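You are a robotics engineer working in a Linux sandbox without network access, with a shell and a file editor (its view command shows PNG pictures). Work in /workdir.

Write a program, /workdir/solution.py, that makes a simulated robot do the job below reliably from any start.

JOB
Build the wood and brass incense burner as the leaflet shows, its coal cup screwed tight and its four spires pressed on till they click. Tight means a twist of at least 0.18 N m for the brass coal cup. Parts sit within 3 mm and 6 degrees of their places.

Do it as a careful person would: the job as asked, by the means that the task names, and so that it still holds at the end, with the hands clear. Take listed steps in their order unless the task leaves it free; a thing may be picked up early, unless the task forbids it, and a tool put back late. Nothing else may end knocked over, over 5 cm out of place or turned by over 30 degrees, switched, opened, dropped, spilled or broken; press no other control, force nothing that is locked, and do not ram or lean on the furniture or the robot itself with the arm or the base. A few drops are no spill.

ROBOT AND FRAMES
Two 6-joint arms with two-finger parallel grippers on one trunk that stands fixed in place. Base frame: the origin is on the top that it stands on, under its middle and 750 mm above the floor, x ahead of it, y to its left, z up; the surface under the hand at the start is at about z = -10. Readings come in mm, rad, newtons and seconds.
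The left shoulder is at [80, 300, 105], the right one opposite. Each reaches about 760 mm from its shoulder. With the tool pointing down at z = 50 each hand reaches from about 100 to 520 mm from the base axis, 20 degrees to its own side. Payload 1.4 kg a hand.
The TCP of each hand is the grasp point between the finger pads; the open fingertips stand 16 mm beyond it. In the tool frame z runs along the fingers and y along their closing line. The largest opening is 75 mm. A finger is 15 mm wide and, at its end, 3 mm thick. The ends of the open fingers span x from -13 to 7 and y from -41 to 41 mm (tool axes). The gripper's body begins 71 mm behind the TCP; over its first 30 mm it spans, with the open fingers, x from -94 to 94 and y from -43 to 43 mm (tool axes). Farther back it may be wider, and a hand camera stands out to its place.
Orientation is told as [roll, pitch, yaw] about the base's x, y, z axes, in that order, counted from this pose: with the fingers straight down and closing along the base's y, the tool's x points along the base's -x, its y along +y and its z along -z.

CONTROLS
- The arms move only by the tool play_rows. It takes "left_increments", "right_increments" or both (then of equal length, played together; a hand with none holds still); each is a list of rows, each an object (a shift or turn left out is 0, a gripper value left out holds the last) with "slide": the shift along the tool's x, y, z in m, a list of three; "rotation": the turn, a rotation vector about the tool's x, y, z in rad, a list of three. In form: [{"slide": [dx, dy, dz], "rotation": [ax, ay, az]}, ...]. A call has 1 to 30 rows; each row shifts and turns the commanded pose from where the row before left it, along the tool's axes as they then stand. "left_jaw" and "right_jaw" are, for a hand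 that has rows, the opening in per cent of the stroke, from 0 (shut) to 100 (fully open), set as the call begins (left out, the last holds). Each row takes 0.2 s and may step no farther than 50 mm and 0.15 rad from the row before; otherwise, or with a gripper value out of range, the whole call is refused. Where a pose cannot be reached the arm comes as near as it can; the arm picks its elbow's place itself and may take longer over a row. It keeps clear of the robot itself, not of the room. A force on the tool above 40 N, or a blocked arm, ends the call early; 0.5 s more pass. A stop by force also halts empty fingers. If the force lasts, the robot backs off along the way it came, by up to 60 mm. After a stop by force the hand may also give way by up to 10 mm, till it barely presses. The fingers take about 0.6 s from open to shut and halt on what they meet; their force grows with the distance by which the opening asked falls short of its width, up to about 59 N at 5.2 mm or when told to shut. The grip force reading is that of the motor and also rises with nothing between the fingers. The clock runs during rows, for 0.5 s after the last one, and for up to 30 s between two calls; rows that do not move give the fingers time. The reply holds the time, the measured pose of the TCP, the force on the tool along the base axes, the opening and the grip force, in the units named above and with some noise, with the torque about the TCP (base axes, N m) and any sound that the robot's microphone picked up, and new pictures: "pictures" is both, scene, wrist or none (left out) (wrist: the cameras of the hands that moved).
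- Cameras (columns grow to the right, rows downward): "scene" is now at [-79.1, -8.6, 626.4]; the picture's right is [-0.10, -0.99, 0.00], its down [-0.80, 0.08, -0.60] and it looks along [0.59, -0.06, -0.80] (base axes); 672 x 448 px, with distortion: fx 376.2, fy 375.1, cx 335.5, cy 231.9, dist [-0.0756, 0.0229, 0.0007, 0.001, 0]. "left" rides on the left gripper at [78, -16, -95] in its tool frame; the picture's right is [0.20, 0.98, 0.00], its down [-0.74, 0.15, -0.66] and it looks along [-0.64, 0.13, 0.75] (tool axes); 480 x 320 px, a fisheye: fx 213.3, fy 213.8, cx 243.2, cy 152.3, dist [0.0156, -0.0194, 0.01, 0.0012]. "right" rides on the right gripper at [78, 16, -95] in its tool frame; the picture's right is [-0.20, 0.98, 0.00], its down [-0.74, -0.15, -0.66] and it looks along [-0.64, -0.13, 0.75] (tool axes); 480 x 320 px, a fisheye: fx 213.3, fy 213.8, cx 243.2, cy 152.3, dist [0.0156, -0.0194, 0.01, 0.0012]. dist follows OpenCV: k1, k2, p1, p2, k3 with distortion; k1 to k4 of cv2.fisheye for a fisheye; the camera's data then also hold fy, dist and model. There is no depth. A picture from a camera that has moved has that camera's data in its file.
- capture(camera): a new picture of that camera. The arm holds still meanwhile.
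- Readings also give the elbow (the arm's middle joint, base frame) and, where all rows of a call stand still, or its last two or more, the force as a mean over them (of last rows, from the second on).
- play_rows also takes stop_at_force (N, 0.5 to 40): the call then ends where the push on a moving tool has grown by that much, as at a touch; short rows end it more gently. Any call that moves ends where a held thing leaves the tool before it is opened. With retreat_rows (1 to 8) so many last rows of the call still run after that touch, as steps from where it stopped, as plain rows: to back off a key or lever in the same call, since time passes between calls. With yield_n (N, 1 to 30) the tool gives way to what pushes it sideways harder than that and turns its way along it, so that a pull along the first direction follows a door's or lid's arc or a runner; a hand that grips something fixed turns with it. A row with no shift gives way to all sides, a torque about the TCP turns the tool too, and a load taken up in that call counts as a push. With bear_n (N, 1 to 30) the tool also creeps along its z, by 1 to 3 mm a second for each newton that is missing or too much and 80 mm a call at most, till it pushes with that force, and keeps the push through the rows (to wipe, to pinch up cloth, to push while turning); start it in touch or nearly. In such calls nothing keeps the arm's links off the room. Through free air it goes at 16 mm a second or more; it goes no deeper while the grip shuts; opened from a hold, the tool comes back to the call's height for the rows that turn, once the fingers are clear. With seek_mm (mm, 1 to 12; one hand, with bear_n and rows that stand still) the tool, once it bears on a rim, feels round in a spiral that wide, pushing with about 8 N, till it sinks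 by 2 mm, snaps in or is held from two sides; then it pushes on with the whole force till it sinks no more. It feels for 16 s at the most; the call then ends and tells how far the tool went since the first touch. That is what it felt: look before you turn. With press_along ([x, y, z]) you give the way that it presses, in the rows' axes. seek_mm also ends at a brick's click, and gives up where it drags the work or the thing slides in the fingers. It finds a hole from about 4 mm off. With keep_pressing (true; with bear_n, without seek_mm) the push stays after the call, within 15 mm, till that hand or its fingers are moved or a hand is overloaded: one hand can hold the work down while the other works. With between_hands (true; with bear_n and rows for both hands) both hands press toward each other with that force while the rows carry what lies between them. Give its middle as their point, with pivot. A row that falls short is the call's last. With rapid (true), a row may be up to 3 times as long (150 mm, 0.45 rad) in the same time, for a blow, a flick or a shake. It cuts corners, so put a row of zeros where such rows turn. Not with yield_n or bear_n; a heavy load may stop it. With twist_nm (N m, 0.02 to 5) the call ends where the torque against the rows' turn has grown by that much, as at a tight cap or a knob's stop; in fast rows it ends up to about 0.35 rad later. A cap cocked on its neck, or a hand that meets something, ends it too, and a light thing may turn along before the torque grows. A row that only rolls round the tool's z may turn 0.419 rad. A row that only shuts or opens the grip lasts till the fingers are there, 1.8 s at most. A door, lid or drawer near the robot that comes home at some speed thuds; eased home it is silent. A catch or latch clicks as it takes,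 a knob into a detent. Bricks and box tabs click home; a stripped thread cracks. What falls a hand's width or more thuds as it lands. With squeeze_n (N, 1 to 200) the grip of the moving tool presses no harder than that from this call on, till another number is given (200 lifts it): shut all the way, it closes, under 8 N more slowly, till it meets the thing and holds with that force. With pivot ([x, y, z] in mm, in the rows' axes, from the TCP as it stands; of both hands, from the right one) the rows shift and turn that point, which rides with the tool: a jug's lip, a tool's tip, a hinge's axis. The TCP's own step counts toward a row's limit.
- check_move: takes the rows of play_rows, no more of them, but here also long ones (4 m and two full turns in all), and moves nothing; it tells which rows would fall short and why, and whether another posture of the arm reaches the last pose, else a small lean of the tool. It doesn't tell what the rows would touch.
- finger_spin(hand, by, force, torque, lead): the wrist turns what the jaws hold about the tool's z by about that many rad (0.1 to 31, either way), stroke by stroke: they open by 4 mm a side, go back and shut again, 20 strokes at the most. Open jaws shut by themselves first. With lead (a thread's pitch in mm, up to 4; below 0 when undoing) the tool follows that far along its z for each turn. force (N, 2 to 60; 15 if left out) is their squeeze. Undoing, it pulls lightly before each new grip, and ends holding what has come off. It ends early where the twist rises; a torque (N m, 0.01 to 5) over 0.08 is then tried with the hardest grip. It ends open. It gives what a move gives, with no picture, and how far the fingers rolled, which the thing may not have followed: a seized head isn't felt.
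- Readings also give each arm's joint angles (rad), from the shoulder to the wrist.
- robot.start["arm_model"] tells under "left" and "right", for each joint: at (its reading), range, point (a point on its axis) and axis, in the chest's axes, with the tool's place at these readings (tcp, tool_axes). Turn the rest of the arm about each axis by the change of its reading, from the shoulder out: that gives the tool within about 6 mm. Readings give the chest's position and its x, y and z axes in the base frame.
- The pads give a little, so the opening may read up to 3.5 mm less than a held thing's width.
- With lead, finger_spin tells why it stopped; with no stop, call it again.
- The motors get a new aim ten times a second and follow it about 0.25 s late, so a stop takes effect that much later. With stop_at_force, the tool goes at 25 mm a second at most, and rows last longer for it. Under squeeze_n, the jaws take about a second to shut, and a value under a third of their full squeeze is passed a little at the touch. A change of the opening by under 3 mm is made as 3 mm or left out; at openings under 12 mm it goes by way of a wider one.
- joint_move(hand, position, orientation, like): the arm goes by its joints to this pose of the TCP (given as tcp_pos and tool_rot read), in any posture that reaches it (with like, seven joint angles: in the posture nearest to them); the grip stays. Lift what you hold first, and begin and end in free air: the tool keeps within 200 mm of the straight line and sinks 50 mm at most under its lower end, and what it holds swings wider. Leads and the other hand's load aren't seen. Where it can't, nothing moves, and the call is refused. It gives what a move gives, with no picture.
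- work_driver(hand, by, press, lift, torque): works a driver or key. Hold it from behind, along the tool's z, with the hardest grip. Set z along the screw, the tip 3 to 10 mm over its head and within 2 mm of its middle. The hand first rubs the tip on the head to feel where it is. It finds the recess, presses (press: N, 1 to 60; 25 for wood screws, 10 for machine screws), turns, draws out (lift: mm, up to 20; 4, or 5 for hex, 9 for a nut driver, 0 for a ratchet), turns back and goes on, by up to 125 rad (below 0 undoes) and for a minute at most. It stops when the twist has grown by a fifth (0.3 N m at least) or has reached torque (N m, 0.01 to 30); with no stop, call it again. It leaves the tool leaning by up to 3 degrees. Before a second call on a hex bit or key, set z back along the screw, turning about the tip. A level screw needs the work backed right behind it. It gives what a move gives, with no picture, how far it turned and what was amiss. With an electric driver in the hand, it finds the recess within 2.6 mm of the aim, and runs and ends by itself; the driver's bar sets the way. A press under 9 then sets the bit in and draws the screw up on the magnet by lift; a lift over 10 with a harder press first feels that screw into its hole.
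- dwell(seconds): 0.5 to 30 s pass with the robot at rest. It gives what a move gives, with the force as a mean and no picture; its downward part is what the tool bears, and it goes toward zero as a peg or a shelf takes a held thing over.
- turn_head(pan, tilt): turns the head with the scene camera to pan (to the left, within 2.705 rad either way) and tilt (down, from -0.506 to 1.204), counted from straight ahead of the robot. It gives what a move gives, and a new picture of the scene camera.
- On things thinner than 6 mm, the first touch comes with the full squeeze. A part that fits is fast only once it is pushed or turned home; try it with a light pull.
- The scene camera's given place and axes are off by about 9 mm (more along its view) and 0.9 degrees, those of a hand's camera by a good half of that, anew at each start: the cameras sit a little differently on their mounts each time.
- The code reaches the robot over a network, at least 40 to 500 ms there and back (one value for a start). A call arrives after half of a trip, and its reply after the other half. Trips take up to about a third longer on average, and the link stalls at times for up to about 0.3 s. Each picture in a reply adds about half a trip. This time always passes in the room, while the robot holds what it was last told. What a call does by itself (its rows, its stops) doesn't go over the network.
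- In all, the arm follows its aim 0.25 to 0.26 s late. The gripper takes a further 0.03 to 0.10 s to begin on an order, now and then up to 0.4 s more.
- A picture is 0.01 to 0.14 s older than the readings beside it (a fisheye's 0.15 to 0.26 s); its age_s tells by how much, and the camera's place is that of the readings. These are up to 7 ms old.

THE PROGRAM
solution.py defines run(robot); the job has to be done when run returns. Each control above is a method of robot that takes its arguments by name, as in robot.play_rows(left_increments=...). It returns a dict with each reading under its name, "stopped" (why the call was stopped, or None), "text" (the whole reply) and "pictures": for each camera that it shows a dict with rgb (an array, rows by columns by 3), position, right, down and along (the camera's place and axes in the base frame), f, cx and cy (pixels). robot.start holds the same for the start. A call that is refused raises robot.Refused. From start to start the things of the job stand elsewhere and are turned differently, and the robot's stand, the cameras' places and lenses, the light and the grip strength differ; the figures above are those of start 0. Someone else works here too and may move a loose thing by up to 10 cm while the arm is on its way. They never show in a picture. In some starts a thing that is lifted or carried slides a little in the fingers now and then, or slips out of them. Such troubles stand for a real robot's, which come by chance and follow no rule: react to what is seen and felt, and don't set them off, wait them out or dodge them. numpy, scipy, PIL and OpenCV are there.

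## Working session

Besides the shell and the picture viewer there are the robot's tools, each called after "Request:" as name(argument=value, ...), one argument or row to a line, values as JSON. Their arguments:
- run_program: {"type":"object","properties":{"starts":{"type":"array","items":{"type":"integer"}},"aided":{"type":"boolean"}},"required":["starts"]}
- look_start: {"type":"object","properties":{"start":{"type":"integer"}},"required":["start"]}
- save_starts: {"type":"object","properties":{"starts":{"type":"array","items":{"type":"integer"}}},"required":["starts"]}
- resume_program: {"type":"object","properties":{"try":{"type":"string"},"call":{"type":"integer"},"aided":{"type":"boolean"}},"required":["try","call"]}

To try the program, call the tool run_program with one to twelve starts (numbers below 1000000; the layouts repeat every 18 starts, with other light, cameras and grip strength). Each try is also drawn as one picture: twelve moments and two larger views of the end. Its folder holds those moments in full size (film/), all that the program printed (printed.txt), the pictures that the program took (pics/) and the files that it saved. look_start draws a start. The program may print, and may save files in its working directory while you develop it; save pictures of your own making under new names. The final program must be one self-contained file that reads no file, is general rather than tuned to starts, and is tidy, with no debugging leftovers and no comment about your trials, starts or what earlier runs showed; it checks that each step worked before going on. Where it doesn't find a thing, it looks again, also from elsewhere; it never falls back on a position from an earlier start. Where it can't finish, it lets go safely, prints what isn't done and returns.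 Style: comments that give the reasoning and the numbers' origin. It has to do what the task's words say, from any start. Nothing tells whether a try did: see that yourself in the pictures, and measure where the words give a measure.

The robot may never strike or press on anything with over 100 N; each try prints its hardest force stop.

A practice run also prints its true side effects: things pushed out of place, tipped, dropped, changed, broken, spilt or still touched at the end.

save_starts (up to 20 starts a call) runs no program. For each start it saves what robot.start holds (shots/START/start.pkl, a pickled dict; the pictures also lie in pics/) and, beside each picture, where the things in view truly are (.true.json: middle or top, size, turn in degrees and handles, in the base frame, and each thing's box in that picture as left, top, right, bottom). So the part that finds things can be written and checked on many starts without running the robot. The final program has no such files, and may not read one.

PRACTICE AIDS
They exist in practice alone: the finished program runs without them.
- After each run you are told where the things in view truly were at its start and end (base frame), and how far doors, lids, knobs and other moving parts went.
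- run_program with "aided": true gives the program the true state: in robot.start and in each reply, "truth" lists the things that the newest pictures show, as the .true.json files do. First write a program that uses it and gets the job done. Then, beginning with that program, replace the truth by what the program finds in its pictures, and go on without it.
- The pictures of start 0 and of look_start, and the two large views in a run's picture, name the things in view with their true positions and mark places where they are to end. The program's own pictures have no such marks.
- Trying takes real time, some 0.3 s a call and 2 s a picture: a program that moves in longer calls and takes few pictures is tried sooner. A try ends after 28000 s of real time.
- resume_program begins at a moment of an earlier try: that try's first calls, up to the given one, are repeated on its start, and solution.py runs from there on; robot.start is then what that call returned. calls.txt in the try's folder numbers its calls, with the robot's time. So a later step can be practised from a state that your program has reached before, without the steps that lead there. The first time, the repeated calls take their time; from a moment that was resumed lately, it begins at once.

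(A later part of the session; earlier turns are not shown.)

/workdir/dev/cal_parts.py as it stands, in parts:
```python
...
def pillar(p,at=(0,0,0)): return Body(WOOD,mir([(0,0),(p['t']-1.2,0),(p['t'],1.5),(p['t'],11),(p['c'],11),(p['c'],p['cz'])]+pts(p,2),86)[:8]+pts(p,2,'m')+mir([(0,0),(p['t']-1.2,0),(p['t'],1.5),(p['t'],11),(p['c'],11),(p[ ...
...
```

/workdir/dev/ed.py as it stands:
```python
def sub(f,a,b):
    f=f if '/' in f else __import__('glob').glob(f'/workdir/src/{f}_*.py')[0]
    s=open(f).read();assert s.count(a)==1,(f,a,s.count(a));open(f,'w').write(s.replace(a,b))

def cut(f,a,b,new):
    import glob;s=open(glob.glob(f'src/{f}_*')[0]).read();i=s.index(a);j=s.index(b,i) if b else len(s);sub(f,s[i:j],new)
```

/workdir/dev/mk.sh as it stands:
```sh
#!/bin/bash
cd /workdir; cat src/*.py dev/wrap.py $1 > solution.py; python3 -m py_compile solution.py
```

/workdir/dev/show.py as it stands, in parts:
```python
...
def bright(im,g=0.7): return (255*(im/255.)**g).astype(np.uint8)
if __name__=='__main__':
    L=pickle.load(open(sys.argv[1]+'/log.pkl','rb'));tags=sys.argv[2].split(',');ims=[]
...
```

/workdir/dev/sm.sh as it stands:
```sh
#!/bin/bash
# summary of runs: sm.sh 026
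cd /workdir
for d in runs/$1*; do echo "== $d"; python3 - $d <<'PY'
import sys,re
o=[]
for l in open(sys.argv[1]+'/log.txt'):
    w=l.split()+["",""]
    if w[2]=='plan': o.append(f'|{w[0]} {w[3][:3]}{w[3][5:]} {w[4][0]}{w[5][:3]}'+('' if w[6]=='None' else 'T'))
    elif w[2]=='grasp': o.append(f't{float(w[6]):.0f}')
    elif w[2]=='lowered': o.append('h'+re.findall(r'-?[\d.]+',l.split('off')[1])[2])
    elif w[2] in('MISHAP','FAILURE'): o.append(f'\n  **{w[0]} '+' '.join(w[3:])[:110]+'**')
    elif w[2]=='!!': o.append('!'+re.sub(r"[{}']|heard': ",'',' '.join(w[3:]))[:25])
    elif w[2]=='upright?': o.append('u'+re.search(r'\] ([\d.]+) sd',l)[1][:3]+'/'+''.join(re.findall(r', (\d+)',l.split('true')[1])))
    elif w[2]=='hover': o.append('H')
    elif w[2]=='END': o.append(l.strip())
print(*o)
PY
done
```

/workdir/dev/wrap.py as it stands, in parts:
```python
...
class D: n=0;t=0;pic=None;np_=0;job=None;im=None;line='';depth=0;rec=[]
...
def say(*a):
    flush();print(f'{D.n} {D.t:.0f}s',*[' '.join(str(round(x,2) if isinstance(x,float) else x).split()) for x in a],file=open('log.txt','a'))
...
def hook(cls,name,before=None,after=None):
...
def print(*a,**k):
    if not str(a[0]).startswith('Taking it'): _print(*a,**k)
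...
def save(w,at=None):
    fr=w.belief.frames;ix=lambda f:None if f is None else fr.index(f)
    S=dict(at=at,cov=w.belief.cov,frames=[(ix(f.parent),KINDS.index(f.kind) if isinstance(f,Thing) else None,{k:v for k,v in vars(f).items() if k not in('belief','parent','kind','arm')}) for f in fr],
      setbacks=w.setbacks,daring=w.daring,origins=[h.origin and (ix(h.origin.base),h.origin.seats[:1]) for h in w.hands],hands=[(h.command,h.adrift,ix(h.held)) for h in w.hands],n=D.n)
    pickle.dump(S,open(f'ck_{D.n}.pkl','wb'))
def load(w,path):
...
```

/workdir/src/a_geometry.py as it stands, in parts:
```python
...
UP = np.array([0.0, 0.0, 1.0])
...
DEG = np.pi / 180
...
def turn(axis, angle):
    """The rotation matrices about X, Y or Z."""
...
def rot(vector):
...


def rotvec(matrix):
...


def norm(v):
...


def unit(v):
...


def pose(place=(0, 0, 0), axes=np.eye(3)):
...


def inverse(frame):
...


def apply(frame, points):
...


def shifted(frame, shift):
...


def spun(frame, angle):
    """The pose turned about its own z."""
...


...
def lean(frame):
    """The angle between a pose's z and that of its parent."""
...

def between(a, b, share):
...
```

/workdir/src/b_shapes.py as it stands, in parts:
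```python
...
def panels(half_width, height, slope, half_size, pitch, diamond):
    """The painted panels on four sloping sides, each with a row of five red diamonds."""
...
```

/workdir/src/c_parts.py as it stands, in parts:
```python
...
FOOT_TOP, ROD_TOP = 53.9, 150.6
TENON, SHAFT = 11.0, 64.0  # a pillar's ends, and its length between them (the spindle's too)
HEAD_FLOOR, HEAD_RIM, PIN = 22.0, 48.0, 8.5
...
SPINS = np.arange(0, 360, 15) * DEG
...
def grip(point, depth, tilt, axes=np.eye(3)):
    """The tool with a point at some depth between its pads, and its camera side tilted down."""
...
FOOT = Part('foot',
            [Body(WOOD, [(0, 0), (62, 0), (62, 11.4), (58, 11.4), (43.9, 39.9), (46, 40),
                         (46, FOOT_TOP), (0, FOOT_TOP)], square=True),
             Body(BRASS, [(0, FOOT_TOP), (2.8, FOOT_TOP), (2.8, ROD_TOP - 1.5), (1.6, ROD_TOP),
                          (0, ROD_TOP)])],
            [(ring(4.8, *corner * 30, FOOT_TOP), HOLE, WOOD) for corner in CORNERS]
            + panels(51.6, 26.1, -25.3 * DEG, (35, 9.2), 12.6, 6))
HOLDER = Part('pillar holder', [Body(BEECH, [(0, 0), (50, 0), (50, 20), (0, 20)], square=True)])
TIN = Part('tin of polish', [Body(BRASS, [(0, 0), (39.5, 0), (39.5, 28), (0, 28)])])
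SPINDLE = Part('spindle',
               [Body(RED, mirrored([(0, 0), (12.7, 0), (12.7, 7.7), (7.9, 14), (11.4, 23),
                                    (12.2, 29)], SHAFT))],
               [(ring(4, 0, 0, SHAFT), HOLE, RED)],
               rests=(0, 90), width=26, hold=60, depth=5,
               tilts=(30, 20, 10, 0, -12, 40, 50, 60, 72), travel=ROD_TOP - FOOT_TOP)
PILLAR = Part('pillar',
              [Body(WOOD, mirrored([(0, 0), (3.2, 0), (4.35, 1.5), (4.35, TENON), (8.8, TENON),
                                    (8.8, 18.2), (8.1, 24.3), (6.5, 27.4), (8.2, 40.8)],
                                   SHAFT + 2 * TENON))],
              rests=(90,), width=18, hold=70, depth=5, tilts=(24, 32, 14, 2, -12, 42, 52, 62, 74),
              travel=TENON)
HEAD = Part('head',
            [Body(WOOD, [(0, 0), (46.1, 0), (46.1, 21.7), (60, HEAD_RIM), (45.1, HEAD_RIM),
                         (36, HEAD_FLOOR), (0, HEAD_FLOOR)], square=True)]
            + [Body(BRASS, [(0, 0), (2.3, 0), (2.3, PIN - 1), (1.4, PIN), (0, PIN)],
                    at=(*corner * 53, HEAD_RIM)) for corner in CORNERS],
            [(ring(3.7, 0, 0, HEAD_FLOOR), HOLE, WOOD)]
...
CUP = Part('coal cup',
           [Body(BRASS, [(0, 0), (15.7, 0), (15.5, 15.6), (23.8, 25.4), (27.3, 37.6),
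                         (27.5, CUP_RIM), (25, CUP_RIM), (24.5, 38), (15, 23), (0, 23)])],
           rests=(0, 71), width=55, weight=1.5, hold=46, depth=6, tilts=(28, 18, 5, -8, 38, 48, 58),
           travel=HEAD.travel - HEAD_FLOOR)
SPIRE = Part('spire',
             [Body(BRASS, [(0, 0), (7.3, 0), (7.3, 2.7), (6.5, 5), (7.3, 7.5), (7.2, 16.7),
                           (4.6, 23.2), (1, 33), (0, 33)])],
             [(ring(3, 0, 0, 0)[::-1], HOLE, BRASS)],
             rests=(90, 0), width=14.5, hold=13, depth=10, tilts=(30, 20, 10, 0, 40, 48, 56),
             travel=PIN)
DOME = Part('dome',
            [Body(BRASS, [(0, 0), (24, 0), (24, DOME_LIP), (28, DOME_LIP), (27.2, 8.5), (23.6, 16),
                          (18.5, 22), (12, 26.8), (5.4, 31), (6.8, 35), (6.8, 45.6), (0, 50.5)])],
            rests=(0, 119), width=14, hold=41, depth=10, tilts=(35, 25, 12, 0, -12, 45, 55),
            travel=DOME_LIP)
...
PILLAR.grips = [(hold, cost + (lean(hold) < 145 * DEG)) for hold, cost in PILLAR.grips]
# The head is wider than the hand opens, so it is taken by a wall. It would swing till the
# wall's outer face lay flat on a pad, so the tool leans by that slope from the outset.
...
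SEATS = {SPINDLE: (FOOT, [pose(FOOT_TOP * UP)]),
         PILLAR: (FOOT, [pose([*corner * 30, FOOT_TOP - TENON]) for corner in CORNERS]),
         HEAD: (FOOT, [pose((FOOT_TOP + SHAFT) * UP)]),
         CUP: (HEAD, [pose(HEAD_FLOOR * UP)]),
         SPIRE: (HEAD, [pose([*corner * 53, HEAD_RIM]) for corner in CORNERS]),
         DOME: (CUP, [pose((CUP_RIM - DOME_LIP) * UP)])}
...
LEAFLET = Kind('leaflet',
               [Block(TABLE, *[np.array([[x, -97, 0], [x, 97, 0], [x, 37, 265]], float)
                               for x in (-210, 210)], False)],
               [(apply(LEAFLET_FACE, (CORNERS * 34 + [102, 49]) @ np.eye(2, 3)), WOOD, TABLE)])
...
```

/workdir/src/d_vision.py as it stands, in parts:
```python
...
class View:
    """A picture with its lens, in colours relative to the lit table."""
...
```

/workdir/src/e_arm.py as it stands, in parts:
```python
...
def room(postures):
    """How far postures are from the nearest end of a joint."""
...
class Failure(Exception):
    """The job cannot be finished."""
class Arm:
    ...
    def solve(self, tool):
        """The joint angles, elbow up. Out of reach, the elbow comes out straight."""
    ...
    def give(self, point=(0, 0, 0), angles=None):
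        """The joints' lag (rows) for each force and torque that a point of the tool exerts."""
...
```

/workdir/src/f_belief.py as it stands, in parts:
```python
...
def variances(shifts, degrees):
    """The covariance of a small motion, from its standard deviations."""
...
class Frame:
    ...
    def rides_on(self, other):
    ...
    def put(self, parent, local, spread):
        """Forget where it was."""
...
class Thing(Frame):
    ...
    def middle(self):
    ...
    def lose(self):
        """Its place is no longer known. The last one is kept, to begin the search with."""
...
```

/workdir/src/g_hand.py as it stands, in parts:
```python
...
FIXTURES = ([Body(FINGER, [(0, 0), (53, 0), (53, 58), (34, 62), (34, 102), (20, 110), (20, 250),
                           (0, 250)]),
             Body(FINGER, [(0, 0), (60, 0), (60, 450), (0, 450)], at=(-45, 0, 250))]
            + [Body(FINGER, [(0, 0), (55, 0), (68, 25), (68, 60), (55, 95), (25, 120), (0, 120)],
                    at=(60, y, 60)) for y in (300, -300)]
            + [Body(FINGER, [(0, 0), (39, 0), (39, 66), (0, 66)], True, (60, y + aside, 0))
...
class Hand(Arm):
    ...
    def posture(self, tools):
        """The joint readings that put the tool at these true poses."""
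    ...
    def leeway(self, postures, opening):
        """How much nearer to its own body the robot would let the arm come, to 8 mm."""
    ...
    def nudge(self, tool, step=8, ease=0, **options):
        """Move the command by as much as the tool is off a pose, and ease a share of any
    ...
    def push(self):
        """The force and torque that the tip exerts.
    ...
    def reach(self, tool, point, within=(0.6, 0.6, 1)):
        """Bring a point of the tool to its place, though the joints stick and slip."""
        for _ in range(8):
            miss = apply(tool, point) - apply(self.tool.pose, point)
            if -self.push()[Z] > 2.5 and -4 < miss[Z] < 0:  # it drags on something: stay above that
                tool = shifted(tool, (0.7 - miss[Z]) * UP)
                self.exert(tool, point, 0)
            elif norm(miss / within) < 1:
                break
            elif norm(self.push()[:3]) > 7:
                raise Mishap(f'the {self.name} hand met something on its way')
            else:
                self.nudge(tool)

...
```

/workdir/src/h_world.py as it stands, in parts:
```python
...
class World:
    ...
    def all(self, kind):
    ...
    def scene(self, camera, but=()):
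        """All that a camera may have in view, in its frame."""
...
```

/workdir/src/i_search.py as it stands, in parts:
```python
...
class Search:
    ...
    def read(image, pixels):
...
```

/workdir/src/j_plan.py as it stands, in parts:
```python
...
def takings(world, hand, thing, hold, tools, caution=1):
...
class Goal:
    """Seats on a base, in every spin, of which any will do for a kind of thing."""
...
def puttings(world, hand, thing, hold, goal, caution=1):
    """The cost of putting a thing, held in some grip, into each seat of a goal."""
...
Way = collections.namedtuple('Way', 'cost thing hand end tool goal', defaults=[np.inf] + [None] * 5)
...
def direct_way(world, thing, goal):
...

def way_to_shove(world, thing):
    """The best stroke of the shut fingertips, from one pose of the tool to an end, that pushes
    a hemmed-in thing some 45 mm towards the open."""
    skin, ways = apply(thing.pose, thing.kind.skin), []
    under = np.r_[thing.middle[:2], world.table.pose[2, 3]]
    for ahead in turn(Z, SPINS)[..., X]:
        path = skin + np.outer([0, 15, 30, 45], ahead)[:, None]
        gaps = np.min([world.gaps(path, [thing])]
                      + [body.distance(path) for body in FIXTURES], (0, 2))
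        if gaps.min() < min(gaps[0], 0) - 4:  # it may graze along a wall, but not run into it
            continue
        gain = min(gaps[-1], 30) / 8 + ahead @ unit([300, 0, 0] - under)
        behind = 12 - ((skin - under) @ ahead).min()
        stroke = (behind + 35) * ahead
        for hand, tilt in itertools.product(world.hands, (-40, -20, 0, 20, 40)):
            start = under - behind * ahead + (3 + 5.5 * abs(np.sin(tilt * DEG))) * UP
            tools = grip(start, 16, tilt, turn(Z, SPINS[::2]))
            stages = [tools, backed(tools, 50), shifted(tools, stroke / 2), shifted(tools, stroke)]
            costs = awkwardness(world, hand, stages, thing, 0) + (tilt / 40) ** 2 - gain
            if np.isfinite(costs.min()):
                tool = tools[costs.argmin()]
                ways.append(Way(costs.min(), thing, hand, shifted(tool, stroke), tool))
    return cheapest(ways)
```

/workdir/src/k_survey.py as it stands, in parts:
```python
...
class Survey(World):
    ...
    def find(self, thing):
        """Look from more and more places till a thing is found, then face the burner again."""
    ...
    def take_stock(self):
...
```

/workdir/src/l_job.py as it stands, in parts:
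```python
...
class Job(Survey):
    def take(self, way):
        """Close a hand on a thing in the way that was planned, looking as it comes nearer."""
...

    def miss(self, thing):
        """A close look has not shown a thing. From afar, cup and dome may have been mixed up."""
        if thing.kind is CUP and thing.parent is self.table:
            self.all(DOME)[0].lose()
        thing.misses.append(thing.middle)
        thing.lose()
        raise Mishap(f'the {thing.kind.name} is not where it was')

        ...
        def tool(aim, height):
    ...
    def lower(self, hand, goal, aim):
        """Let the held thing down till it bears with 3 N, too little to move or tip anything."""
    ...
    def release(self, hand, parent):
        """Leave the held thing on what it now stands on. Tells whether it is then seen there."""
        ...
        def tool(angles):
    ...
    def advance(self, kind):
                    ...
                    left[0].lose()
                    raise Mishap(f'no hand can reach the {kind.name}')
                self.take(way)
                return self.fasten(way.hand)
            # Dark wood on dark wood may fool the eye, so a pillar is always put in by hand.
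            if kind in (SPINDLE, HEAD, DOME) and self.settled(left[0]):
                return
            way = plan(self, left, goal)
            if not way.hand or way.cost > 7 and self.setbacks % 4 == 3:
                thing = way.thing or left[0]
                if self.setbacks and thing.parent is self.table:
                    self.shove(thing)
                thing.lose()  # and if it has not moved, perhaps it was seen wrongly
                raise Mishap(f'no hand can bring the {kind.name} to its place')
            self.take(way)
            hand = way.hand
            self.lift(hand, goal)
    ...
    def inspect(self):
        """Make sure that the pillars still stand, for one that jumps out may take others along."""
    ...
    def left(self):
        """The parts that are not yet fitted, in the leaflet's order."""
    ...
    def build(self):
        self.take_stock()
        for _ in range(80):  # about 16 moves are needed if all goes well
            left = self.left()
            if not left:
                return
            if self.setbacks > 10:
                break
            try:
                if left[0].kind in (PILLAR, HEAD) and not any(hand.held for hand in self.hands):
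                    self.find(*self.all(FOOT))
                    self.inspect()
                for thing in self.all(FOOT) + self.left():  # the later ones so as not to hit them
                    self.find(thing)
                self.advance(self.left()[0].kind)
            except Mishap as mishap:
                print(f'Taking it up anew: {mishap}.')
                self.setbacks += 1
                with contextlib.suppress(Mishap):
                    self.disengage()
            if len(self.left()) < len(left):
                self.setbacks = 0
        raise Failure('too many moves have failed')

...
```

```bash
cd /workdir && cp solution.py /tmp/final_084.py && cat dev/rs.sh dev/sx.sh dev/lg.sh && wc -l dev/wrap.py && for s in 222 223; do echo $s: $(ls runs/084_start$s/pics | grep png | sort -n | tail -48 | sed 's/.png//; s/_left/l/; s/_right/r/; s/_scene/S/' | tr '\n' ' '); done
```

```text
#!/bin/bash
# rs.sh run call: build solution.py for resuming
cd /workdir; d=$(basename runs/$1*); cat src/*.py dev/wrap.py $3 | sed "s#runs/CK#runs/$d/ck_$2.pkl#" > solution.py; python3 -m py_compile solution.py; ls runs/$d/ck_$2.pkl
#!/bin/bash
# only the unusual moves of runs
cd /workdir; dev/sm.sh $1 | python3 -c "
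import sys,re
for r in sys.stdin.read().split('== runs/')[1:]:
    n,b=r.split('\n',1);b=re.sub(r'\s+',' ',b);b=re.sub(r'!(left|right) hand out of reach, a?','!',b).replace(' the ',' ')
    o=[]
    for m in b.split('|')[1:]:
        u=[float(x) for x in re.findall(r' u([\d.]+)/',m)]
        if '**' in m or len(re.findall(r' h-?\d',m))>1 or len(u)>2 or u and max(u)>1.3: o.append(re.sub(r'; the commanded[^*]*|\d+ \d+s END.*','',m).strip())
    print(n[9:],'|'.join(o)[:${2:-900}])
"
#!/bin/bash
# short log: lg.sh run from to
cd /workdir; awk -v a=${2:-0} -v b=${3:-99999} '$1>=a && $1<=b' runs/$1*/log.txt | grep -v -E "${4:-^[0-9]+ [0-9]+s (n|x|reach|left|right) }" | cut -c1-${5:-190}
157 dev/wrap.py
222: 563r 564S 566r 585r 588r 590r 592r 595r 599r 600S 603r 623r 625r 627r 629r 635r 638r 639S 641r 660r 663r 665r 667r 680r 682r 683S 684S 690l 692l 709l 710S 713l 720l 722l 732l 734l 744l 746l 755l 757l 766l 768l 776l 778l 787l 789l 797l 799l
223: 991r 992S 995r 1007r 1013l 1015l 1017l 1022l 1026l 1027S 1031l 1054l 1059r 1061r 1063r 1073r 1076r 1078r 1081r 1091r 1094r 1096r 1098r 1108r 1111r 1113r 1115r 1126r 1129r 1131r 1133r 1143r 1146r 1148r 1150r 1160r 1163r 1165r 1167r 1177r 1180r 1182r 1184r 1195r 1198r 1200r 1202r 1212r
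```

```bash
cd /workdir && cat dev/wrap.py
```

```text
def wrap(angle, period=2 * np.pi):
    return (angle + period / 2) % period - period / 2


def swing(a, b):
    """The shortest turn that takes the direction a to b, as a rotation vector."""
    axis = np.cross(a, b)
    return unit(axis) * np.arctan2(norm(axis), np.dot(a, b))


# ---------------- development wrapper
import pickle,traceback,os,sys,time
np.set_printoptions(precision=1,suppress=True,linewidth=250)
NAMES={'incense burner foot':(FOOT,75.3),'turned pillar':(PILLAR,43),'red middle spindle':(SPINDLE,32),'incense burner head':(HEAD,28.2),'pierced brass dome':(DOME,25),'brass coal cup':(CUP,27),'brass corner spire':(SPIRE,16.5),'pillar holder':(HOLDER,10),'leaflet':(LEAFLET,132.5),'tin of brass polish':(TIN,14)}
def truepose(t): return pose(t['centre'],turn(Z,t['yaw']*DEG)@turn(Y,t['tilt']*DEG))@pose([0,0,-NAMES[t['name']][1]])
class D: n=0;t=0;pic=None;np_=0;job=None;im=None;line='';depth=0;rec=[]
def flush():
    if D.im is not None:
        os.makedirs('ov',exist_ok=True);im=np.ascontiguousarray(D.im[::-1,::-1]) if D.fish else D.im
        cv2.imwrite(f'ov_{D.np_:03d}.jpg',im,[1,88]);D.im=None
    if D.line: print(D.line,file=open('log.txt','a'));D.line=''
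def say(*a):
    flush();print(f'{D.n} {D.t:.0f}s',*[' '.join(str(round(x,2) if isinstance(x,float) else x).split()) for x in a],file=open('log.txt','a'))
D.T={};D.mis=0
def watch(T):
    T=T['things'] if isinstance(T,dict) else T;o=[]
    for t in T:
        if t['name'] not in NAMES: continue
        c=np.array(t['centre']);L=D.T.setdefault(t['name'],[]);k=NAMES[t['name']][0]
        if D.job and any(h.held and h.held.kind is k and norm(h.held.middle-c)<30 for h in D.job.hands): continue
        sq=k in(FOOT,HEAD,HOLDER,LEAFLET)
        if not any(norm(c-u['centre'])<3 and abs(t['tilt']-u['tilt'])<3 and(not sq or abs(t['yaw']-u['yaw'])<4) for u in(L if k in(PILLAR,SPIRE) else L[-1:])):
            if L and D.n>16: o.append(f"{k.name.split()[-1][:4]}({c[0]:.0f},{c[1]:.0f},{c[2]:.0f} y{t['yaw']:.0f} t{t['tilt']})")
            L.append(t)
    if o: say('TRUE',*o)
class Spy:
    def __init__(s,robot): s.r=robot;s.start=robot.start;s.Refused=robot.Refused;D.rec.append(('start',{},robot.start))
    def __getattr__(s,name):
        def f(**kw):
            r=getattr(s.r,name)(**kw);D.n+=1;D.t=r.get('time_s',D.t);D.rec.append((name,kw,r))
            odd={k:r[k] for k in r if r[k] is not None and('reach' in k or 'sound' in k or k=='stopped' or k not in s.start and 'mean' not in k and 'allow' not in k and k not in('taken','truth','stops so far'))}
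            if odd: say('  !!',odd)
            if r.get('truth'): watch(r['truth']);D.last=r['truth']
            for cam,p in r.get('pictures',{}).items():
                flush();D.np_+=1;D.fish=cam!='scene';D.line=f'{D.n} {D.t:.0f}s   pic{D.np_} {cam[0]}:'
                D.im=cv2.resize((255*(p['rgb'][...,::-1]/255.)**.7).astype(np.uint8),None,fx=2,fy=2,interpolation=cv2.INTER_CUBIC)
            return r
        return f
def hook(cls,name,before=None,after=None):
    if not hasattr(cls,name): return
    old=getattr(cls,name)
    def new(*a,**k):
        c=before(*a,**k) if before else None
        r=old(*a,**k)
        if after: after(c,r,*a,**k)
        return r
    setattr(cls,name,new)
def nm(t): return t.kind.name.split()[-1][:5]+(str(D.job.all(t.kind).index(t)) if t.kind in(PILLAR,SPIRE) else '')
def a_see(c,r,w,view,cam,th,*a,**k):
    F=cam.sees(th);o=Outline(view,[(th.kind.shape,F)]+w.scene(cam,[th]));q=o.quality(F) if o.plain.sum() else 0
    D.fits[-1].update(result=r,end=F);m=th.kind.body.middle;d=apply(F,m)-apply(c[0],m);al=d@unit(apply(F,m))
    if r is not None: D.line+=f" {nm(th)}{'+' if r else '?' if r is None else '-'}{q*100:.0f}"+(f"({np.sqrt(max(0,d@d-al*al)):.1f},{al:.1f})" if r else '')
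    if D.im is not None:
        for p in o.project(F)[0]:
            x,y=np.round(p*2+.5).astype(int);D.im[y,x]=(0,255,0) if r else (255,0,255)
D.fits=[]
def b_see(w,view,cam,th,*a,**k):
    sh={id(k.shape):i for i,k in enumerate(KINDS)};sh.update({id(fingers(h.opening)):float(h.opening) for h in w.hands})
    D.fits.append(dict(pic=D.np_,n=D.n,kind=KINDS.index(th.kind),held=any(h.held is th for h in w.hands),start=cam.sees(th),spread=w.belief.spread(cam,th),slack=w.belief.slopes(cam,th)@w.belief.slack(w.belief.chain(cam,th)-view.confirmed)@w.belief.slopes(cam,th).T,table=th.parent is w.table,fitted=th.fitted,
        scene=[(sh.get(id(s)) if id(s) in sh else (s.bodies[0].middles,s.bodies[0].radii),f) for s,f in w.scene(cam,[th])]))
    D.loos=False;return cam.sees(th),
hook(World,'see',b_see,a_see)
hook(Frame,'loosen',lambda *a:setattr(D,'loos',True))
def stat(h,seat=None):
    p=h.push();s=f'push {p[:3]} tz {p[5]:.0f} {h.load[5]:.0f} F {-h.load[:3]} w {h.opening}'
    if seat is not None: m=motion(seat,h.held.pose if h.held else h.tool.pose@inverse(D.hold));s=f'off {m[:3]} {m[3:]/DEG} '+s
    return s
D.seat=None;D.hold=pose()
hook(Hand,'nudge',None,lambda c,r,h,*a,**k:D.seat is not None and say('    n',stat(h,D.seat)))
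hook(Hand,'exert',None,lambda c,r,h,*a,**k:D.seat is not None and say('    x',a[2:],stat(h,D.seat)))
hook(Hand,'reach',lambda *a,**k:D.n,lambda c,r,h,tool,point=(0,0,8),*a,**k:say('   reach',D.n-c,apply(tool,point)-apply(h.tool.pose,point),'push',h.push()[:3]))
def sd(w,a,b): return np.sqrt(w.belief.spread(a,b).diagonal())/np.r_[1,1,1,DEG,DEG,DEG]
def b_lower(w,h,goal,seat,*a,**k): D.seat=goal.base.pose@seat;say('  lower',stat(h,D.seat),'sd',sd(w,goal.base,h.held))
hook(Job,'lower',b_lower,lambda c,r,w,h,*a,**k:say('  lowered',r,stat(h,D.seat)))
hook(Job,'let_go',lambda *a,**k:setattr(D,'seat',None))
D.scr=False
hook(Job,'screw',lambda *a:(setattr(D,'seat',None),setattr(D,'scr',True)))
hook(Job,'let_go',lambda *a:setattr(D,'scr',False))
hook(Hand,'exert',None,lambda c,r,h,t,p,f:D.scr and print(f'{f:.0f}:{h.load[5]:.0f},{-h.push()[5]:.0f}',end=' ' if f else '\n',file=open('screw.txt','a')))
hook(Job,'press',lambda w,h,t,s:(setattr(D,'seat',t.pose),setattr(D,'hold',s)))
hook(Job,'grasp',None,lambda c,r,w,h,t,*a,**k:say('  grasp',h.name,nm(t),'tilt',180-lean(t.local)/DEG,stat(h)))
hook(Job,'sits',None,lambda c,r,w,t,b,s,*a,**k:t.parent is b and norm((inverse(s)@b.sees(t))[:2,3])<20 and say('  sits',nm(t),r,(inverse(s)@b.sees(t))[:3,3],float(lean(b.sees(t))/DEG)))
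def b_ch(w,h,*a):
    return D.str
def a_ch(c,r,w,h,*a):
    if c: o=inverse(c[1])@c[0].sees(h.held);say('  upright?',o[:3,3],float(lean(o)/DEG),'sd',sd(w,c[0],h.held),'push',h.push()[:3],'true',[(t['centre'][2],t['tilt']) for t in D.last if 'pillar' in t['name'] and norm(h.held.middle-t['centre'])<25])
D.str=None;D.last=[]
hook(Job,'straighten',lambda w,h,b,s,o:setattr(D,'str',(b,s)),lambda *a:setattr(D,'str',None))
def a_lk(c,r,w,h,things):
    if not c: return
    H=next(x for x in w.hands if x.held);P=H.held;v=unit((P.middle-H.camera.pose[:3,3])*[1,1,0]);A=turn(Z,bearing(v));ax=(P.pose[:3,2]-c[0].pose[:3,2])@A/DEG
    T=[t for t in D.last if 'pillar' in t['name'] and norm(P.middle-t['centre'])<25]
    say('  lean','h' if h else 's',float(ax[0]),float(ax[1]),float(bearing(v)),P in r,*(T[0]['centre']+[T[0]['tilt']] if T else []))
    if not h: a_ch(c,r,w,H)
hook(World,'look',b_ch,a_lk)
hook(Job,'advance',lambda w,k:(say('ADVANCE',k.name),save(w)))
hook(Job,'disengage',lambda w:(setattr(D,'seat',None),say('DISENGAGE'),save(w,'dis')))
hook(Job,'place',lambda w,h,g:say('  place',h.name,nm(h.held),'table' if g.base is w.table else ''))
hook(Search,'adopt',None,lambda c,r,s,t,f:say('  adopt',nm(t),apply(f,t.kind.body.middle),int(lean(f)/DEG),t.known))
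hook(Job,'shove',lambda w,t:say('  !! shove',nm(t),t.middle))
hook(Survey,'hover',lambda w,p,*a:say('  hover',p))
_plan=plan
def plan(w,t,g):
    t0=time.time();r=_plan(w,t,g);say("  plan",r.thing and nm(r.thing),r.hand and r.hand.name,float(r.cost),None if r.goal in(g,None) else r.goal.seats[0,:3,3],time.time()-t0);return r
_mi=Mishap.__init__
def _m(s,*a):
    _mi(s,*a);say('MISHAP',*a);D.mis+=1
    if D.mis==25: raise Failure('dev cap')
_print=print
def print(*a,**k):
    if not str(a[0]).startswith('Taking it'): _print(*a,**k)
Mishap.__init__=_m
KINDS=[k for k,_ in NAMES.values()]
def save(w,at=None):
    fr=w.belief.frames;ix=lambda f:None if f is None else fr.index(f)
    S=dict(at=at,cov=w.belief.cov,frames=[(ix(f.parent),KINDS.index(f.kind) if isinstance(f,Thing) else None,{k:v for k,v in vars(f).items() if k not in('belief','parent','kind','arm')}) for f in fr],
      setbacks=w.setbacks,daring=w.daring,origins=[h.origin and (ix(h.origin.base),h.origin.seats[:1]) for h in w.hands],hands=[(h.command,h.adrift,ix(h.held)) for h in w.hands],n=D.n)
    pickle.dump(S,open(f'ck_{D.n}.pkl','wb'))
def load(w,path):
    S=pickle.load(open(path,'rb'));fr=w.belief.frames
    for f,(p,k,v) in zip(fr,S['frames']): f.parent=None if p is None else fr[p];vars(f).update(v)
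    w.belief.cov=S['cov'];w.setbacks=S['setbacks'];D.n=S['n']
    for h,(c,l,t) in zip(w.hands,S['hands']): h.command,h.adrift,h.held=c,l,None if t is None else fr[t]
    w.daring=S.get('daring',0)
    for h,o in zip(w.hands,S.get('origins',[None]*2)):
        if h.held: h.origin=Goal(h.held.kind,fr[o[0]],o[1]) if o else Goal(h.held.kind,w.table,[pose()])
    return S['at']
def run(robot):
    now=robot.start;CK='/workdir/runs/CK';t0=time.process_time()
    if now['time_s']>0: robot.start=pickle.load(open(os.path.dirname(CK)+'/start.pkl','rb'))
    pickle.dump(robot.start,open('start.pkl','wb'))
    w=D.job=Job(Spy(robot));w.reply=now
    try:
        for h in w.hands: h.hear(now)
        if now['time_s']>0:
            w.take_stock=lambda:None
            if load(w,CK)=='dis':
                with contextlib.suppress(Mishap): w.disengage()
        try: w.build();print('BUILT')
        except Failure as e: print('FAILURE',e);say('FAILURE',e)
        w.withdraw()
    except Exception as e:
        say(traceback.format_exc());print(traceback.format_exc()[-500:])
    say('END cpu',time.process_time()-t0);pickle.dump(D.rec,open('rec.pkl','wb')) if D.mis else 0;pickle.dump(D.fits,open('fits.pkl','wb'))
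    for h in w.hands: say(h.name,h.linkage.errors/DEG,motion(pose(h.base),h.linkage.parent.local)[:3],h.tool.local[:3,3])
```

```bash
cd /workdir && cat > dev/mo.py <<'EOF'
import cv2,numpy as np,sys,glob
# mo.py cols width run:n,n run:n,n -> v/a.png
cols,w=int(sys.argv[1]),int(sys.argv[2]);ims=[]
for a in sys.argv[3:]:
    r,ns=a.split(':')
    for n in ns.split(','):
        f=glob.glob(f'/workdir/runs/{r}/pics/{int(n):03d}_*.png')[0]
        im=(255*(cv2.imread(f)/255.)**0.7).astype(np.uint8)
        if 'scene' not in f: im=im[::-1,::-1]
        im=cv2.resize(im,(w,w*2//3));cv2.putText(im,f'{r[-3:]} {n}',(5,18),0,0.55,(0,255,255),2);ims.append(im)
while len(ims)%cols: ims.append(0*ims[0])
cv2.imwrite('/workdir/v/a.png',np.vstack([np.hstack(ims[i:i+cols]) for i in range(0,len(ims),cols)]))
EOF
python3 dev/mo.py 3 480 084_start222:692,722,799 084_start223:1031,1054,1081
```

```text
(no output)
```

View /workdir/v/a.png

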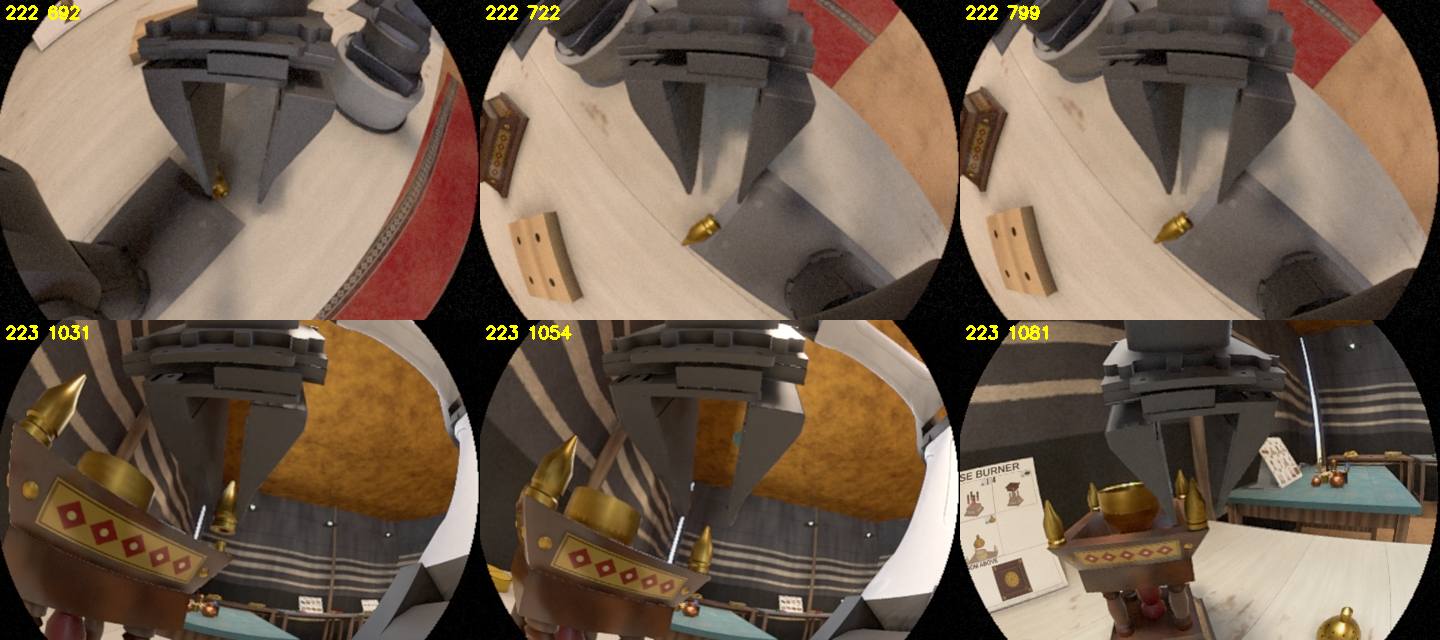

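```bash
cd /workdir && cat > dev/t7.py <<'EOF'
import pickle,sys,glob
exec(''.join(open(f).read() for f in sorted(glob.glob('src/*.py'))))
np.set_printoptions(precision=1,suppress=True,linewidth=250)
class R:
    start=pickle.load(open('shots/7/start.pkl','rb'));Refused=Exception
def world(x,y,yaw):
    w=Job(R);(foot,),(head,),(cup,)=w.all(FOOT),w.all(HEAD),w.all(CUP)
    foot.put(w.table,pose([x,y,0],turn(Z,yaw*DEG)),variances(1,1))
    w.seat(head,foot,SEATS[HEAD][1][0]);w.seat(cup,head,SEATS[CUP][1][0])
    for s,seat in zip(w.all(SPIRE),SEATS[SPIRE][1]): w.seat(s,head,seat)
    return w
if __name__=='__main__':
    w=world(230,-378,-39);h=w.hands[1]
    s=min(w.all(SPIRE),key=lambda s:norm(s.middle-h.base));print(s.middle)
    for tilt in (-35,-24,-12,0,10,20,30,40,48,56,70):
        hold=grip(UP*13,10,tilt);tools=spun(s.pose,SPINS)@hold
        w.daring=0;c0=takings(w,h,s,hold,tools);w.daring=20;c=takings(w,h,s,hold,tools);P=h.posture(tools);pt=inverse(hold)[:3,3];o=[]
        for i in np.argsort(P[:,5]):
            if np.isfinite(c[i]):
                cmd=P[i]-25*h.give(pt,P[i])[:,Z]
                o.append(f'{P[i,5]/DEG:.0f}:c{c0[i]:.1f} l{h.leeway(P[i],14):.0f}/{h.leeway(cmd,14):.0f} r{room(cmd):.2f}')
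        print(tilt,' | '.join(o))
EOF
python3 dev/t7.py; python3 - <<'EOF'
import json,glob,numpy as np
exec(open('/workdir/dev/t7.py').read().split("if __name__")[0])
w=world(230,-378,-39);h=w.hands[1]
for n in (1063,1078,1096,1113,1131,1148,1165,1182,1200):
    j=json.load(open(f'/workdir/runs/084_start223/pics/{n}_right.json'));j0=json.load(open('/workdir/start0/pics/000_right.json'))
    cam=pose(j['position'],rot(rotvec(np.array([j['right'],j['down'],j['along']]).T)))
    mount=inverse(h.read)@View(R.start['pictures']['right']).given
    T=cam@inverse(mount);P=h.solve(T);print(n,T[:3,3],(P/DEG).round(),round(180-lean(T)/DEG),h.leeway(P,14).round())
EOF
```

```text
[ 155.5 -385.8  177.4]
-35 
-24 
-12 
0 
10 
20 
30 
40 6:cinf l0/-36 r-0.05
48 
56 
70 
1063 [ 154.3 -382.7  178.3] [-47. -57. 126.  72.   5.   4.] 39 0.0
1078 [ 151.4 -374.5  196.2] [-41. -55. 121.  76.   1.   0.] 38 20.0
1096 [ 153.1 -375.4  198.4] [-43. -55. 120.  75.   4.   1.] 39 21.0
1113 [ 152.  -375.4  196. ] [-44. -55. 121.  75.   4.   2.] 39 20.0
1131 [ 151.6 -376.4  197.6] [-45. -54. 120.  76.   4.   2.] 39 21.0
1148 [ 150.6 -373.6  196. ] [-42. -55. 121.  76.   2.  -0.] 38 20.0
1165 [ 148.6 -376.8  196.4] [-44. -55. 121.  76.   3.   1.] 39 20.0
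1182 [ 148.8 -375.6  195.6] [-44. -55. 121.  76.   2.   1.] 38 20.0
1200 [ 150.4 -375.   196.3] [-43. -55. 121.  76.   2.   0.] 39 20.0
```

```bash
cd /workdir && cat > /tmp/t8.py <<'EOF'
exec(open('/workdir/dev/t7.py').read().split("if __name__")[0])
w=Job(R);(foot,)=w.all(FOOT);foot.put(w.table,pose([300,0,0]),variances(1,1));s=w.all(SPIRE)[0]
print('rows x, cols y from -60 to -660 step -30;  cost/force that fits')
for x in list(range(90,300,20))+[400,500,560,600,640]:
    o=[]
    for y in range(-60,-661,-30):
        out=unit(np.array([x-60,y+300,0]))*60
        foot.local=pose(np.array([x,y,0])+out)
        g=Goal(SPIRE,foot,[pose(-out+UP*(FOOT_TOP+SHAFT+HEAD_RIM))]);best=(np.inf,0)
        for h in w.hands:
            for hold,c in SPIRE.grips:
                cs=puttings(w,h,s,hold,g)+c
                if cs.min()<best[0]:
                    P=h.posture(foot.pose@g.seats[cs.argmin()]@hold);gv=h.give(inverse(hold)[:3,3],P)[:,Z]
                    f=max([0]+[F for F in range(4,35,3) if h.leeway(P-F*gv,14)>-3 and room(P-F*gv)>0])
                    best=(cs.min(),f)
        o.append('   .  ' if np.isinf(best[0]) else f'{min(best[0],9.9):3.1f}'+('   ' if best[1]>=28 else f'/{best[1]:<2d}'))
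    print(f'{x:3d}',''.join(o))
EOF
python3 /tmp/t8.py
```

```text
rows x, cols y from -60 to -660 step -30;  cost/force that fits
 90 0.0   0.0   0.0   0.1   0.3   0.3   3.0      .     .     .     .     .     .  1.0   0.3   0.1   0.1   0.0   0.0   0.0   0.0   
110 0.0   0.0   0.0   0.1   0.3   0.3   2.6      .     .     .     .     .  6.4/160.7   0.2   0.1   0.1   0.0   0.0   0.0   0.0   
130 0.0   0.0   0.0   0.1   0.3   0.3   0.5   3.2   5.0/0 3.8/0    .     .  3.3/220.6   0.2   0.1   0.0   0.0   0.0   0.0   0.0   
150 0.0   0.0   0.0   0.1   0.3   0.3   0.5   0.5   2.7/101.4/7    .     .  0.9   0.4   0.2   0.1   0.0   0.0   0.0   0.0   0.0   
170 0.0   0.0   0.0   0.1   0.3   0.3   0.5   0.6   0.8/222.1/10   .  3.2/250.7   0.3   0.1   0.1   0.0   0.0   0.0   0.0   0.0   
190 0.0   0.0   0.0   0.1   0.3   0.3   0.5   0.7   1.4   3.6/223.2/250.8   0.3   0.2   0.1   0.0   0.0   0.0   0.0   0.0   0.0   
210 0.0   0.0   0.0   0.1   0.2   0.3   0.5   0.9   1.3/251.5   0.6   0.4   0.2   0.1   0.1   0.0   0.0   0.0   0.0   0.0   0.0   
230 0.0   0.0   0.0   0.1   0.1   0.2   0.3   0.4   0.4   0.4   0.3   0.2   0.1   0.1   0.0   0.0   0.0   0.0   0.0   0.0   0.0   
250 0.0   0.0   0.0   0.1   0.1   0.1   0.2   0.2   0.2   0.2   0.2   0.1   0.1   0.1   0.0   0.0   0.0   0.0   0.0   0.0   0.0   
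270 0.0   0.0   0.0   0.0   0.1   0.1   0.1   0.1   0.1   0.1   0.1   0.1   0.1   0.0   0.0   0.0   0.0   0.0   0.0   0.0   0.0   
290 0.0   0.0   0.0   0.0   0.0   0.1   0.1   0.1   0.1   0.1   0.1   0.1   0.0   0.0   0.0   0.0   0.0   0.0   0.0   0.0   0.0   
400 0.0   0.0   0.0   0.0   0.0   0.0   0.0   0.0   0.0   0.0   0.0   0.0   0.0   0.0   0.0   0.0   0.0   0.0   0.1   0.1   0.3   
500 0.3   0.3   0.2   0.1   0.1   0.0   0.0   0.0   0.0   0.0   0.0   0.0   0.1   0.1   0.2   0.3   0.3   0.3   0.3   0.5   0.5   
560 0.5   0.4   0.3   0.3   0.3   0.3   0.3   0.3   0.3   0.3   0.3   0.3   0.3   0.3   0.3   0.4   0.5   0.5   0.5   0.7   0.7   
600 0.7   0.5   0.5   0.5   0.5   0.5   0.5   0.4   0.4   0.4   0.5   0.5   0.5   0.5   0.5   0.5   0.7   0.7   0.7   0.9      .  
640 0.8   0.7   0.7   0.7   0.7   0.6   0.6   0.5   0.5   0.5   0.6   0.6   0.7   0.7   0.7   0.7   0.8   1.6      .     .     .  
```

```bash
cd /workdir && grep -n "\.spins" src/*.py && cat > /tmp/e3.py <<'EOF'
exec(open('dev/ed.py').read())
sub('c','''            + panels(51.6, 26.1, -25.3 * DEG, (35, 9.2), 12.6, 6))''','''            + panels(51.6, 26.1, -25.3 * DEG, (35, 9.2), 12.6, 6),
            width=5.6, hold=137, weight=3.5)''')
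sub('c','''# The head is wider than the hand opens,''','''# The foot is taken by its rod, from any side, and is never turned.
FOOT.spins = SPINS[:1]
FOOT.grips = [(grip(FOOT.hold * UP, 8, tilt, turn(Z, side)), abs(tilt - 20) / 40)
              for tilt in (5, 20, 35, 50) for side in SPINS]
# The head is wider than the hand opens,''')
sub('g','''            elif norm(self.push()[:3]) > 7:
''','''            elif norm(self.push()[:3]) > 7:
                self.balked.append(self.solve(self.read))
''')
sub('j','''def way_to_shove(world, thing):''','''def space(world, thing, shifts):
    """How far a thing would be from all else after each of some shifts."""
    skins = apply(thing.pose, thing.kind.skin) + shifts[:, None]
    family = [other for other in world.things if other.rides_on(thing)]
    return np.min([world.gaps(skins, family)] + [body.distance(skins) for body in FIXTURES], (0, 2))


def way_to_set_out(world, foot):
    """The shortest clear shift of the foot after which all spires can be pressed on, if it needs
    one. An arm has the room and the reach for that from 150 to 590 mm from its shoulder."""
    pins = apply(foot.pose, np.array(SEATS[SPIRE][1])[:, :3, 3])

    def margins(shifts):
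        spans = np.array([norm((pins + shifts[:, None] - hand.base)[..., :2])
                          for hand in world.hands])
        return np.minimum(spans - 150, 590 - spans).max(0).min(1)

    here, aheads = np.zeros((1, 3)), turn(Z, SPINS)[..., X]
    if margins(here)[0] < 0:
        least = min(space(world, foot, here)[0] - 1, 15)
        for distance in range(10, 101, 10):
            aheads = aheads[space(world, foot, distance * aheads) > least]
            for shift in distance * aheads[margins(distance * aheads) > 10]:
                way = direct_way(world, foot, Goal(FOOT, world.table, [shifted(foot.local, shift)]))
                if way.hand:
                    return way
    return Way()


def way_to_shove(world, thing):''')
sub('j','''        path = skin + np.outer([0, 15, 30, 45], ahead)[:, None]
        gaps = np.min([world.gaps(path, [thing])]
                      + [body.distance(path) for body in FIXTURES], (0, 2))
''','''        gaps = space(world, thing, np.outer([0, 15, 30, 45], ahead))
''')
sub('l','''    def miss(self, thing):''','''    def set_out(self, foot):
        """If there is no room to build where the foot stands, carry it aside. It stays 6 mm over
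        the table, so that it can be let go whatever happens."""
        way = way_to_set_out(self, foot)
        if not way.hand:
            return
        self.take(way)
        hand, (seat,) = way.hand, way.goal.seats
        ends = np.array([hand.tool.pose, self.table.pose @ seat @ inverse(foot.local)])
        try:
            for share in [0, *np.linspace(0, 1, 7)]:
                hand.nudge(between(*shifted(ends, 6 * UP), share), step=3)
            self.lower(hand, way.goal, seat)
        finally:
            self.release(hand, self.table)
            foot.lose()  # all else is placed by it, so it is measured afresh

    def miss(self, thing):''')
sub('l','''way.cost > 7 and self.setbacks % 4 == 3:''','''way.cost > 7 and self.setbacks % 3 == 2:''')
sub('l','''        self.take_stock()
        for _ in range(80):  # about 16 moves are needed if all goes well
''','''        self.take_stock()
        foot, = self.all(FOOT)
        for _ in range(90):  # about 16 moves are needed if all goes well
''')
sub('l','''            if self.setbacks > 10:''','''            if self.setbacks > 13:''')
sub('l','''                if left[0].kind in (PILLAR, HEAD) and not any(hand.held for hand in self.hands):
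                    self.find(*self.all(FOOT))
                    self.inspect()
                for thing in self.all(FOOT) + self.left():  # the later ones so as not to hit them
                    self.find(thing)
''','''                free = not any(hand.held for hand in self.hands)
                if free and left[0].kind in (PILLAR, HEAD):
                    self.find(foot)
                    self.inspect()
                for thing in [foot] + self.left():  # the later ones so as not to hit them
                    self.find(thing)
                bare = not any(pillar.parent is foot for pillar in self.all(PILLAR))
                if free and bare and self.setbacks < 5:
                    self.set_out(foot)
                    self.find(foot)
''')
EOF
python3 /tmp/e3.py && awk 'length>100 {print FILENAME":"FNR}' src/*.py; cat >> dev/wrap.py <<'EOF'
_wso=way_to_set_out
def way_to_set_out(w,f):
    r=_wso(w,f)
    if r.hand: say('  !! set out',r.hand.name,float(r.cost),f.middle,(r.goal.seats[0]-f.local)[:2,3]);save(w)
    return r
EOF
cat > /tmp/t9.py <<'EOF'
import json,time
exec(open('/workdir/dev/t7.py').read().split("if __name__")[0])
NAMES={'incense burner foot':(FOOT,75.3),'turned pillar':(PILLAR,43),'red middle spindle':(SPINDLE,32),'incense burner head':(HEAD,28.2),'pierced brass dome':(DOME,25),'brass coal cup':(CUP,27),'brass corner spire':(SPIRE,16.5),'pillar holder':(HOLDER,10),'leaflet':(LEAFLET,132.5),'tin of brass polish':(TIN,14)}
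def truepose(t): return pose(t['centre'],turn(Z,t['yaw']*DEG)@turn(Y,t['tilt']*DEG))@pose([0,0,-NAMES[t['name']][1]])
w=Job(R);rng=np.random.default_rng(0);n=0;res=[];hem=[]
for d in sorted(glob.glob('shots/*'),key=lambda s:int(s[6:])):
    T=json.load(open(glob.glob(d+'/pics/*scene.true.json')[0]));T=T['things'] if isinstance(T,dict) else T
    for t in w.stock: t.parent=None
    for t in T:
        if t['name'] in NAMES:
            th=next(x for x in w.all(NAMES[t['name']][0]) if not x.parent);th.parent=w.table;th.local=inverse(w.table.pose)@truepose(t)
    foot,=w.all(FOOT)
    for s in w.all(SPIRE):
        if s.known:
            g=min(b.distance(apply(s.pose,SPIRE.skin)).min() for b in FIXTURES)
            if g<25: hem.append((int(d[6:]),int(g)))
    if not foot.known: continue
    L=foot.local.copy()
    for k in range(7):
        a=rng.uniform(0,6.28);sh=(k>0)*rng.uniform(50,100)*np.array([np.cos(a),np.sin(a),0]);foot.local=shifted(L,sh)
        if k and space(w,foot,np.zeros((1,3)))[0]<5: continue
        n+=k>0
        pins=apply(foot.pose,np.array(SEATS[SPIRE][1])[:,:3,3]);sp=np.array([norm((pins-h.base)[:,:2]) for h in w.hands]);m=np.minimum(sp-150,590-sp).max(0).min()
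        if m<0:
            t0=time.time();r=way_to_set_out(w,foot)
            print(d[6:],k,foot.middle[:2].round(),round(m),r.hand and (r.hand.name,round(r.cost,1),(r.goal.seats[0]-foot.local)[:2,3].round()),round(time.time()-t0,1))
print(n,hem)
EOF
python3 /tmp/t9.py
```

```text
src/c_parts.py:47:        self.spins = SPINS[::6] if self.body.square else SPINS
src/j_plan.py:44:                yield end, hold, spun(end, kind.spins) @ hold, cost
src/j_plan.py:73:        self.seats = np.concatenate([spun(seat, kind.spins) for seat in seats])
6 1 [ 178. -308.] -49 ('left', np.float64(1.3), array([  0., 100.])) 0.2
1007 1 [ 225. -253.] -16 ('right', np.float64(0.5), array([30.,  0.])) 0.2
1015 3 [ 218. -428.] -7 ('right', np.float64(0.2), array([20.,  0.])) 0.2
1032 1 [ 188. -283.] -56 ('left', np.float64(0.8), array([ 0., 70.])) 0.2
1032 5 [ 248. -271.] -3 ('right', np.float64(0.3), array([ 0., 70.])) 0.3
1032 6 [ 238. -281.] -9 ('right', np.float64(0.5), array([ 17., -10.])) 0.3
1043 4 [ 238. -207.] -2 ('right', np.float64(0.3), array([20.,  0.])) 0.3
1043 6 [ 216. -234.] -24 ('right', np.float64(0.6), array([40.,  0.])) 0.3
1050 4 [ 198. -290.] -43 ('left', np.float64(0.8), array([ 0., 80.])) 0.2
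1050 5 [ 235. -285.] -11 ('right', np.float64(0.6), array([-21.,  77.])) 0.3
335 [(2, 11), (14, 10), (1004, 10), (1010, 0), (1014, 3), (1022, 10), (1028, 0), (1040, 10), (1046, 0), (1058, 10)]
```

```bash
cd /workdir && cat > dev/force.py <<'EOF'
D.done=False
def way_to_set_out(w,f):
    if w.all(SPINDLE)[0].fitted: raise Failure('dev stop')
    if D.done: return Way()
    A=turn(Z,SPINS)[...,X];g=np.min([space(w,f,d*A) for d in(20,45,70)],0)
    D.done=True
    r=direct_way(w,f,Goal(FOOT,w.table,[shifted(f.local,70*A[g.argmax()])]))
    say('  !! set out',r.hand.name,float(r.cost),f.middle,(r.goal.seats[0]-f.local)[:2,3]);return r
hook(Job,'grasp',None,lambda c,r,w,h,t:t.kind is FOOT and setattr(D,'seat',t.pose))
EOF
dev/mk.sh dev/force.py
```

```text
(no output)
```

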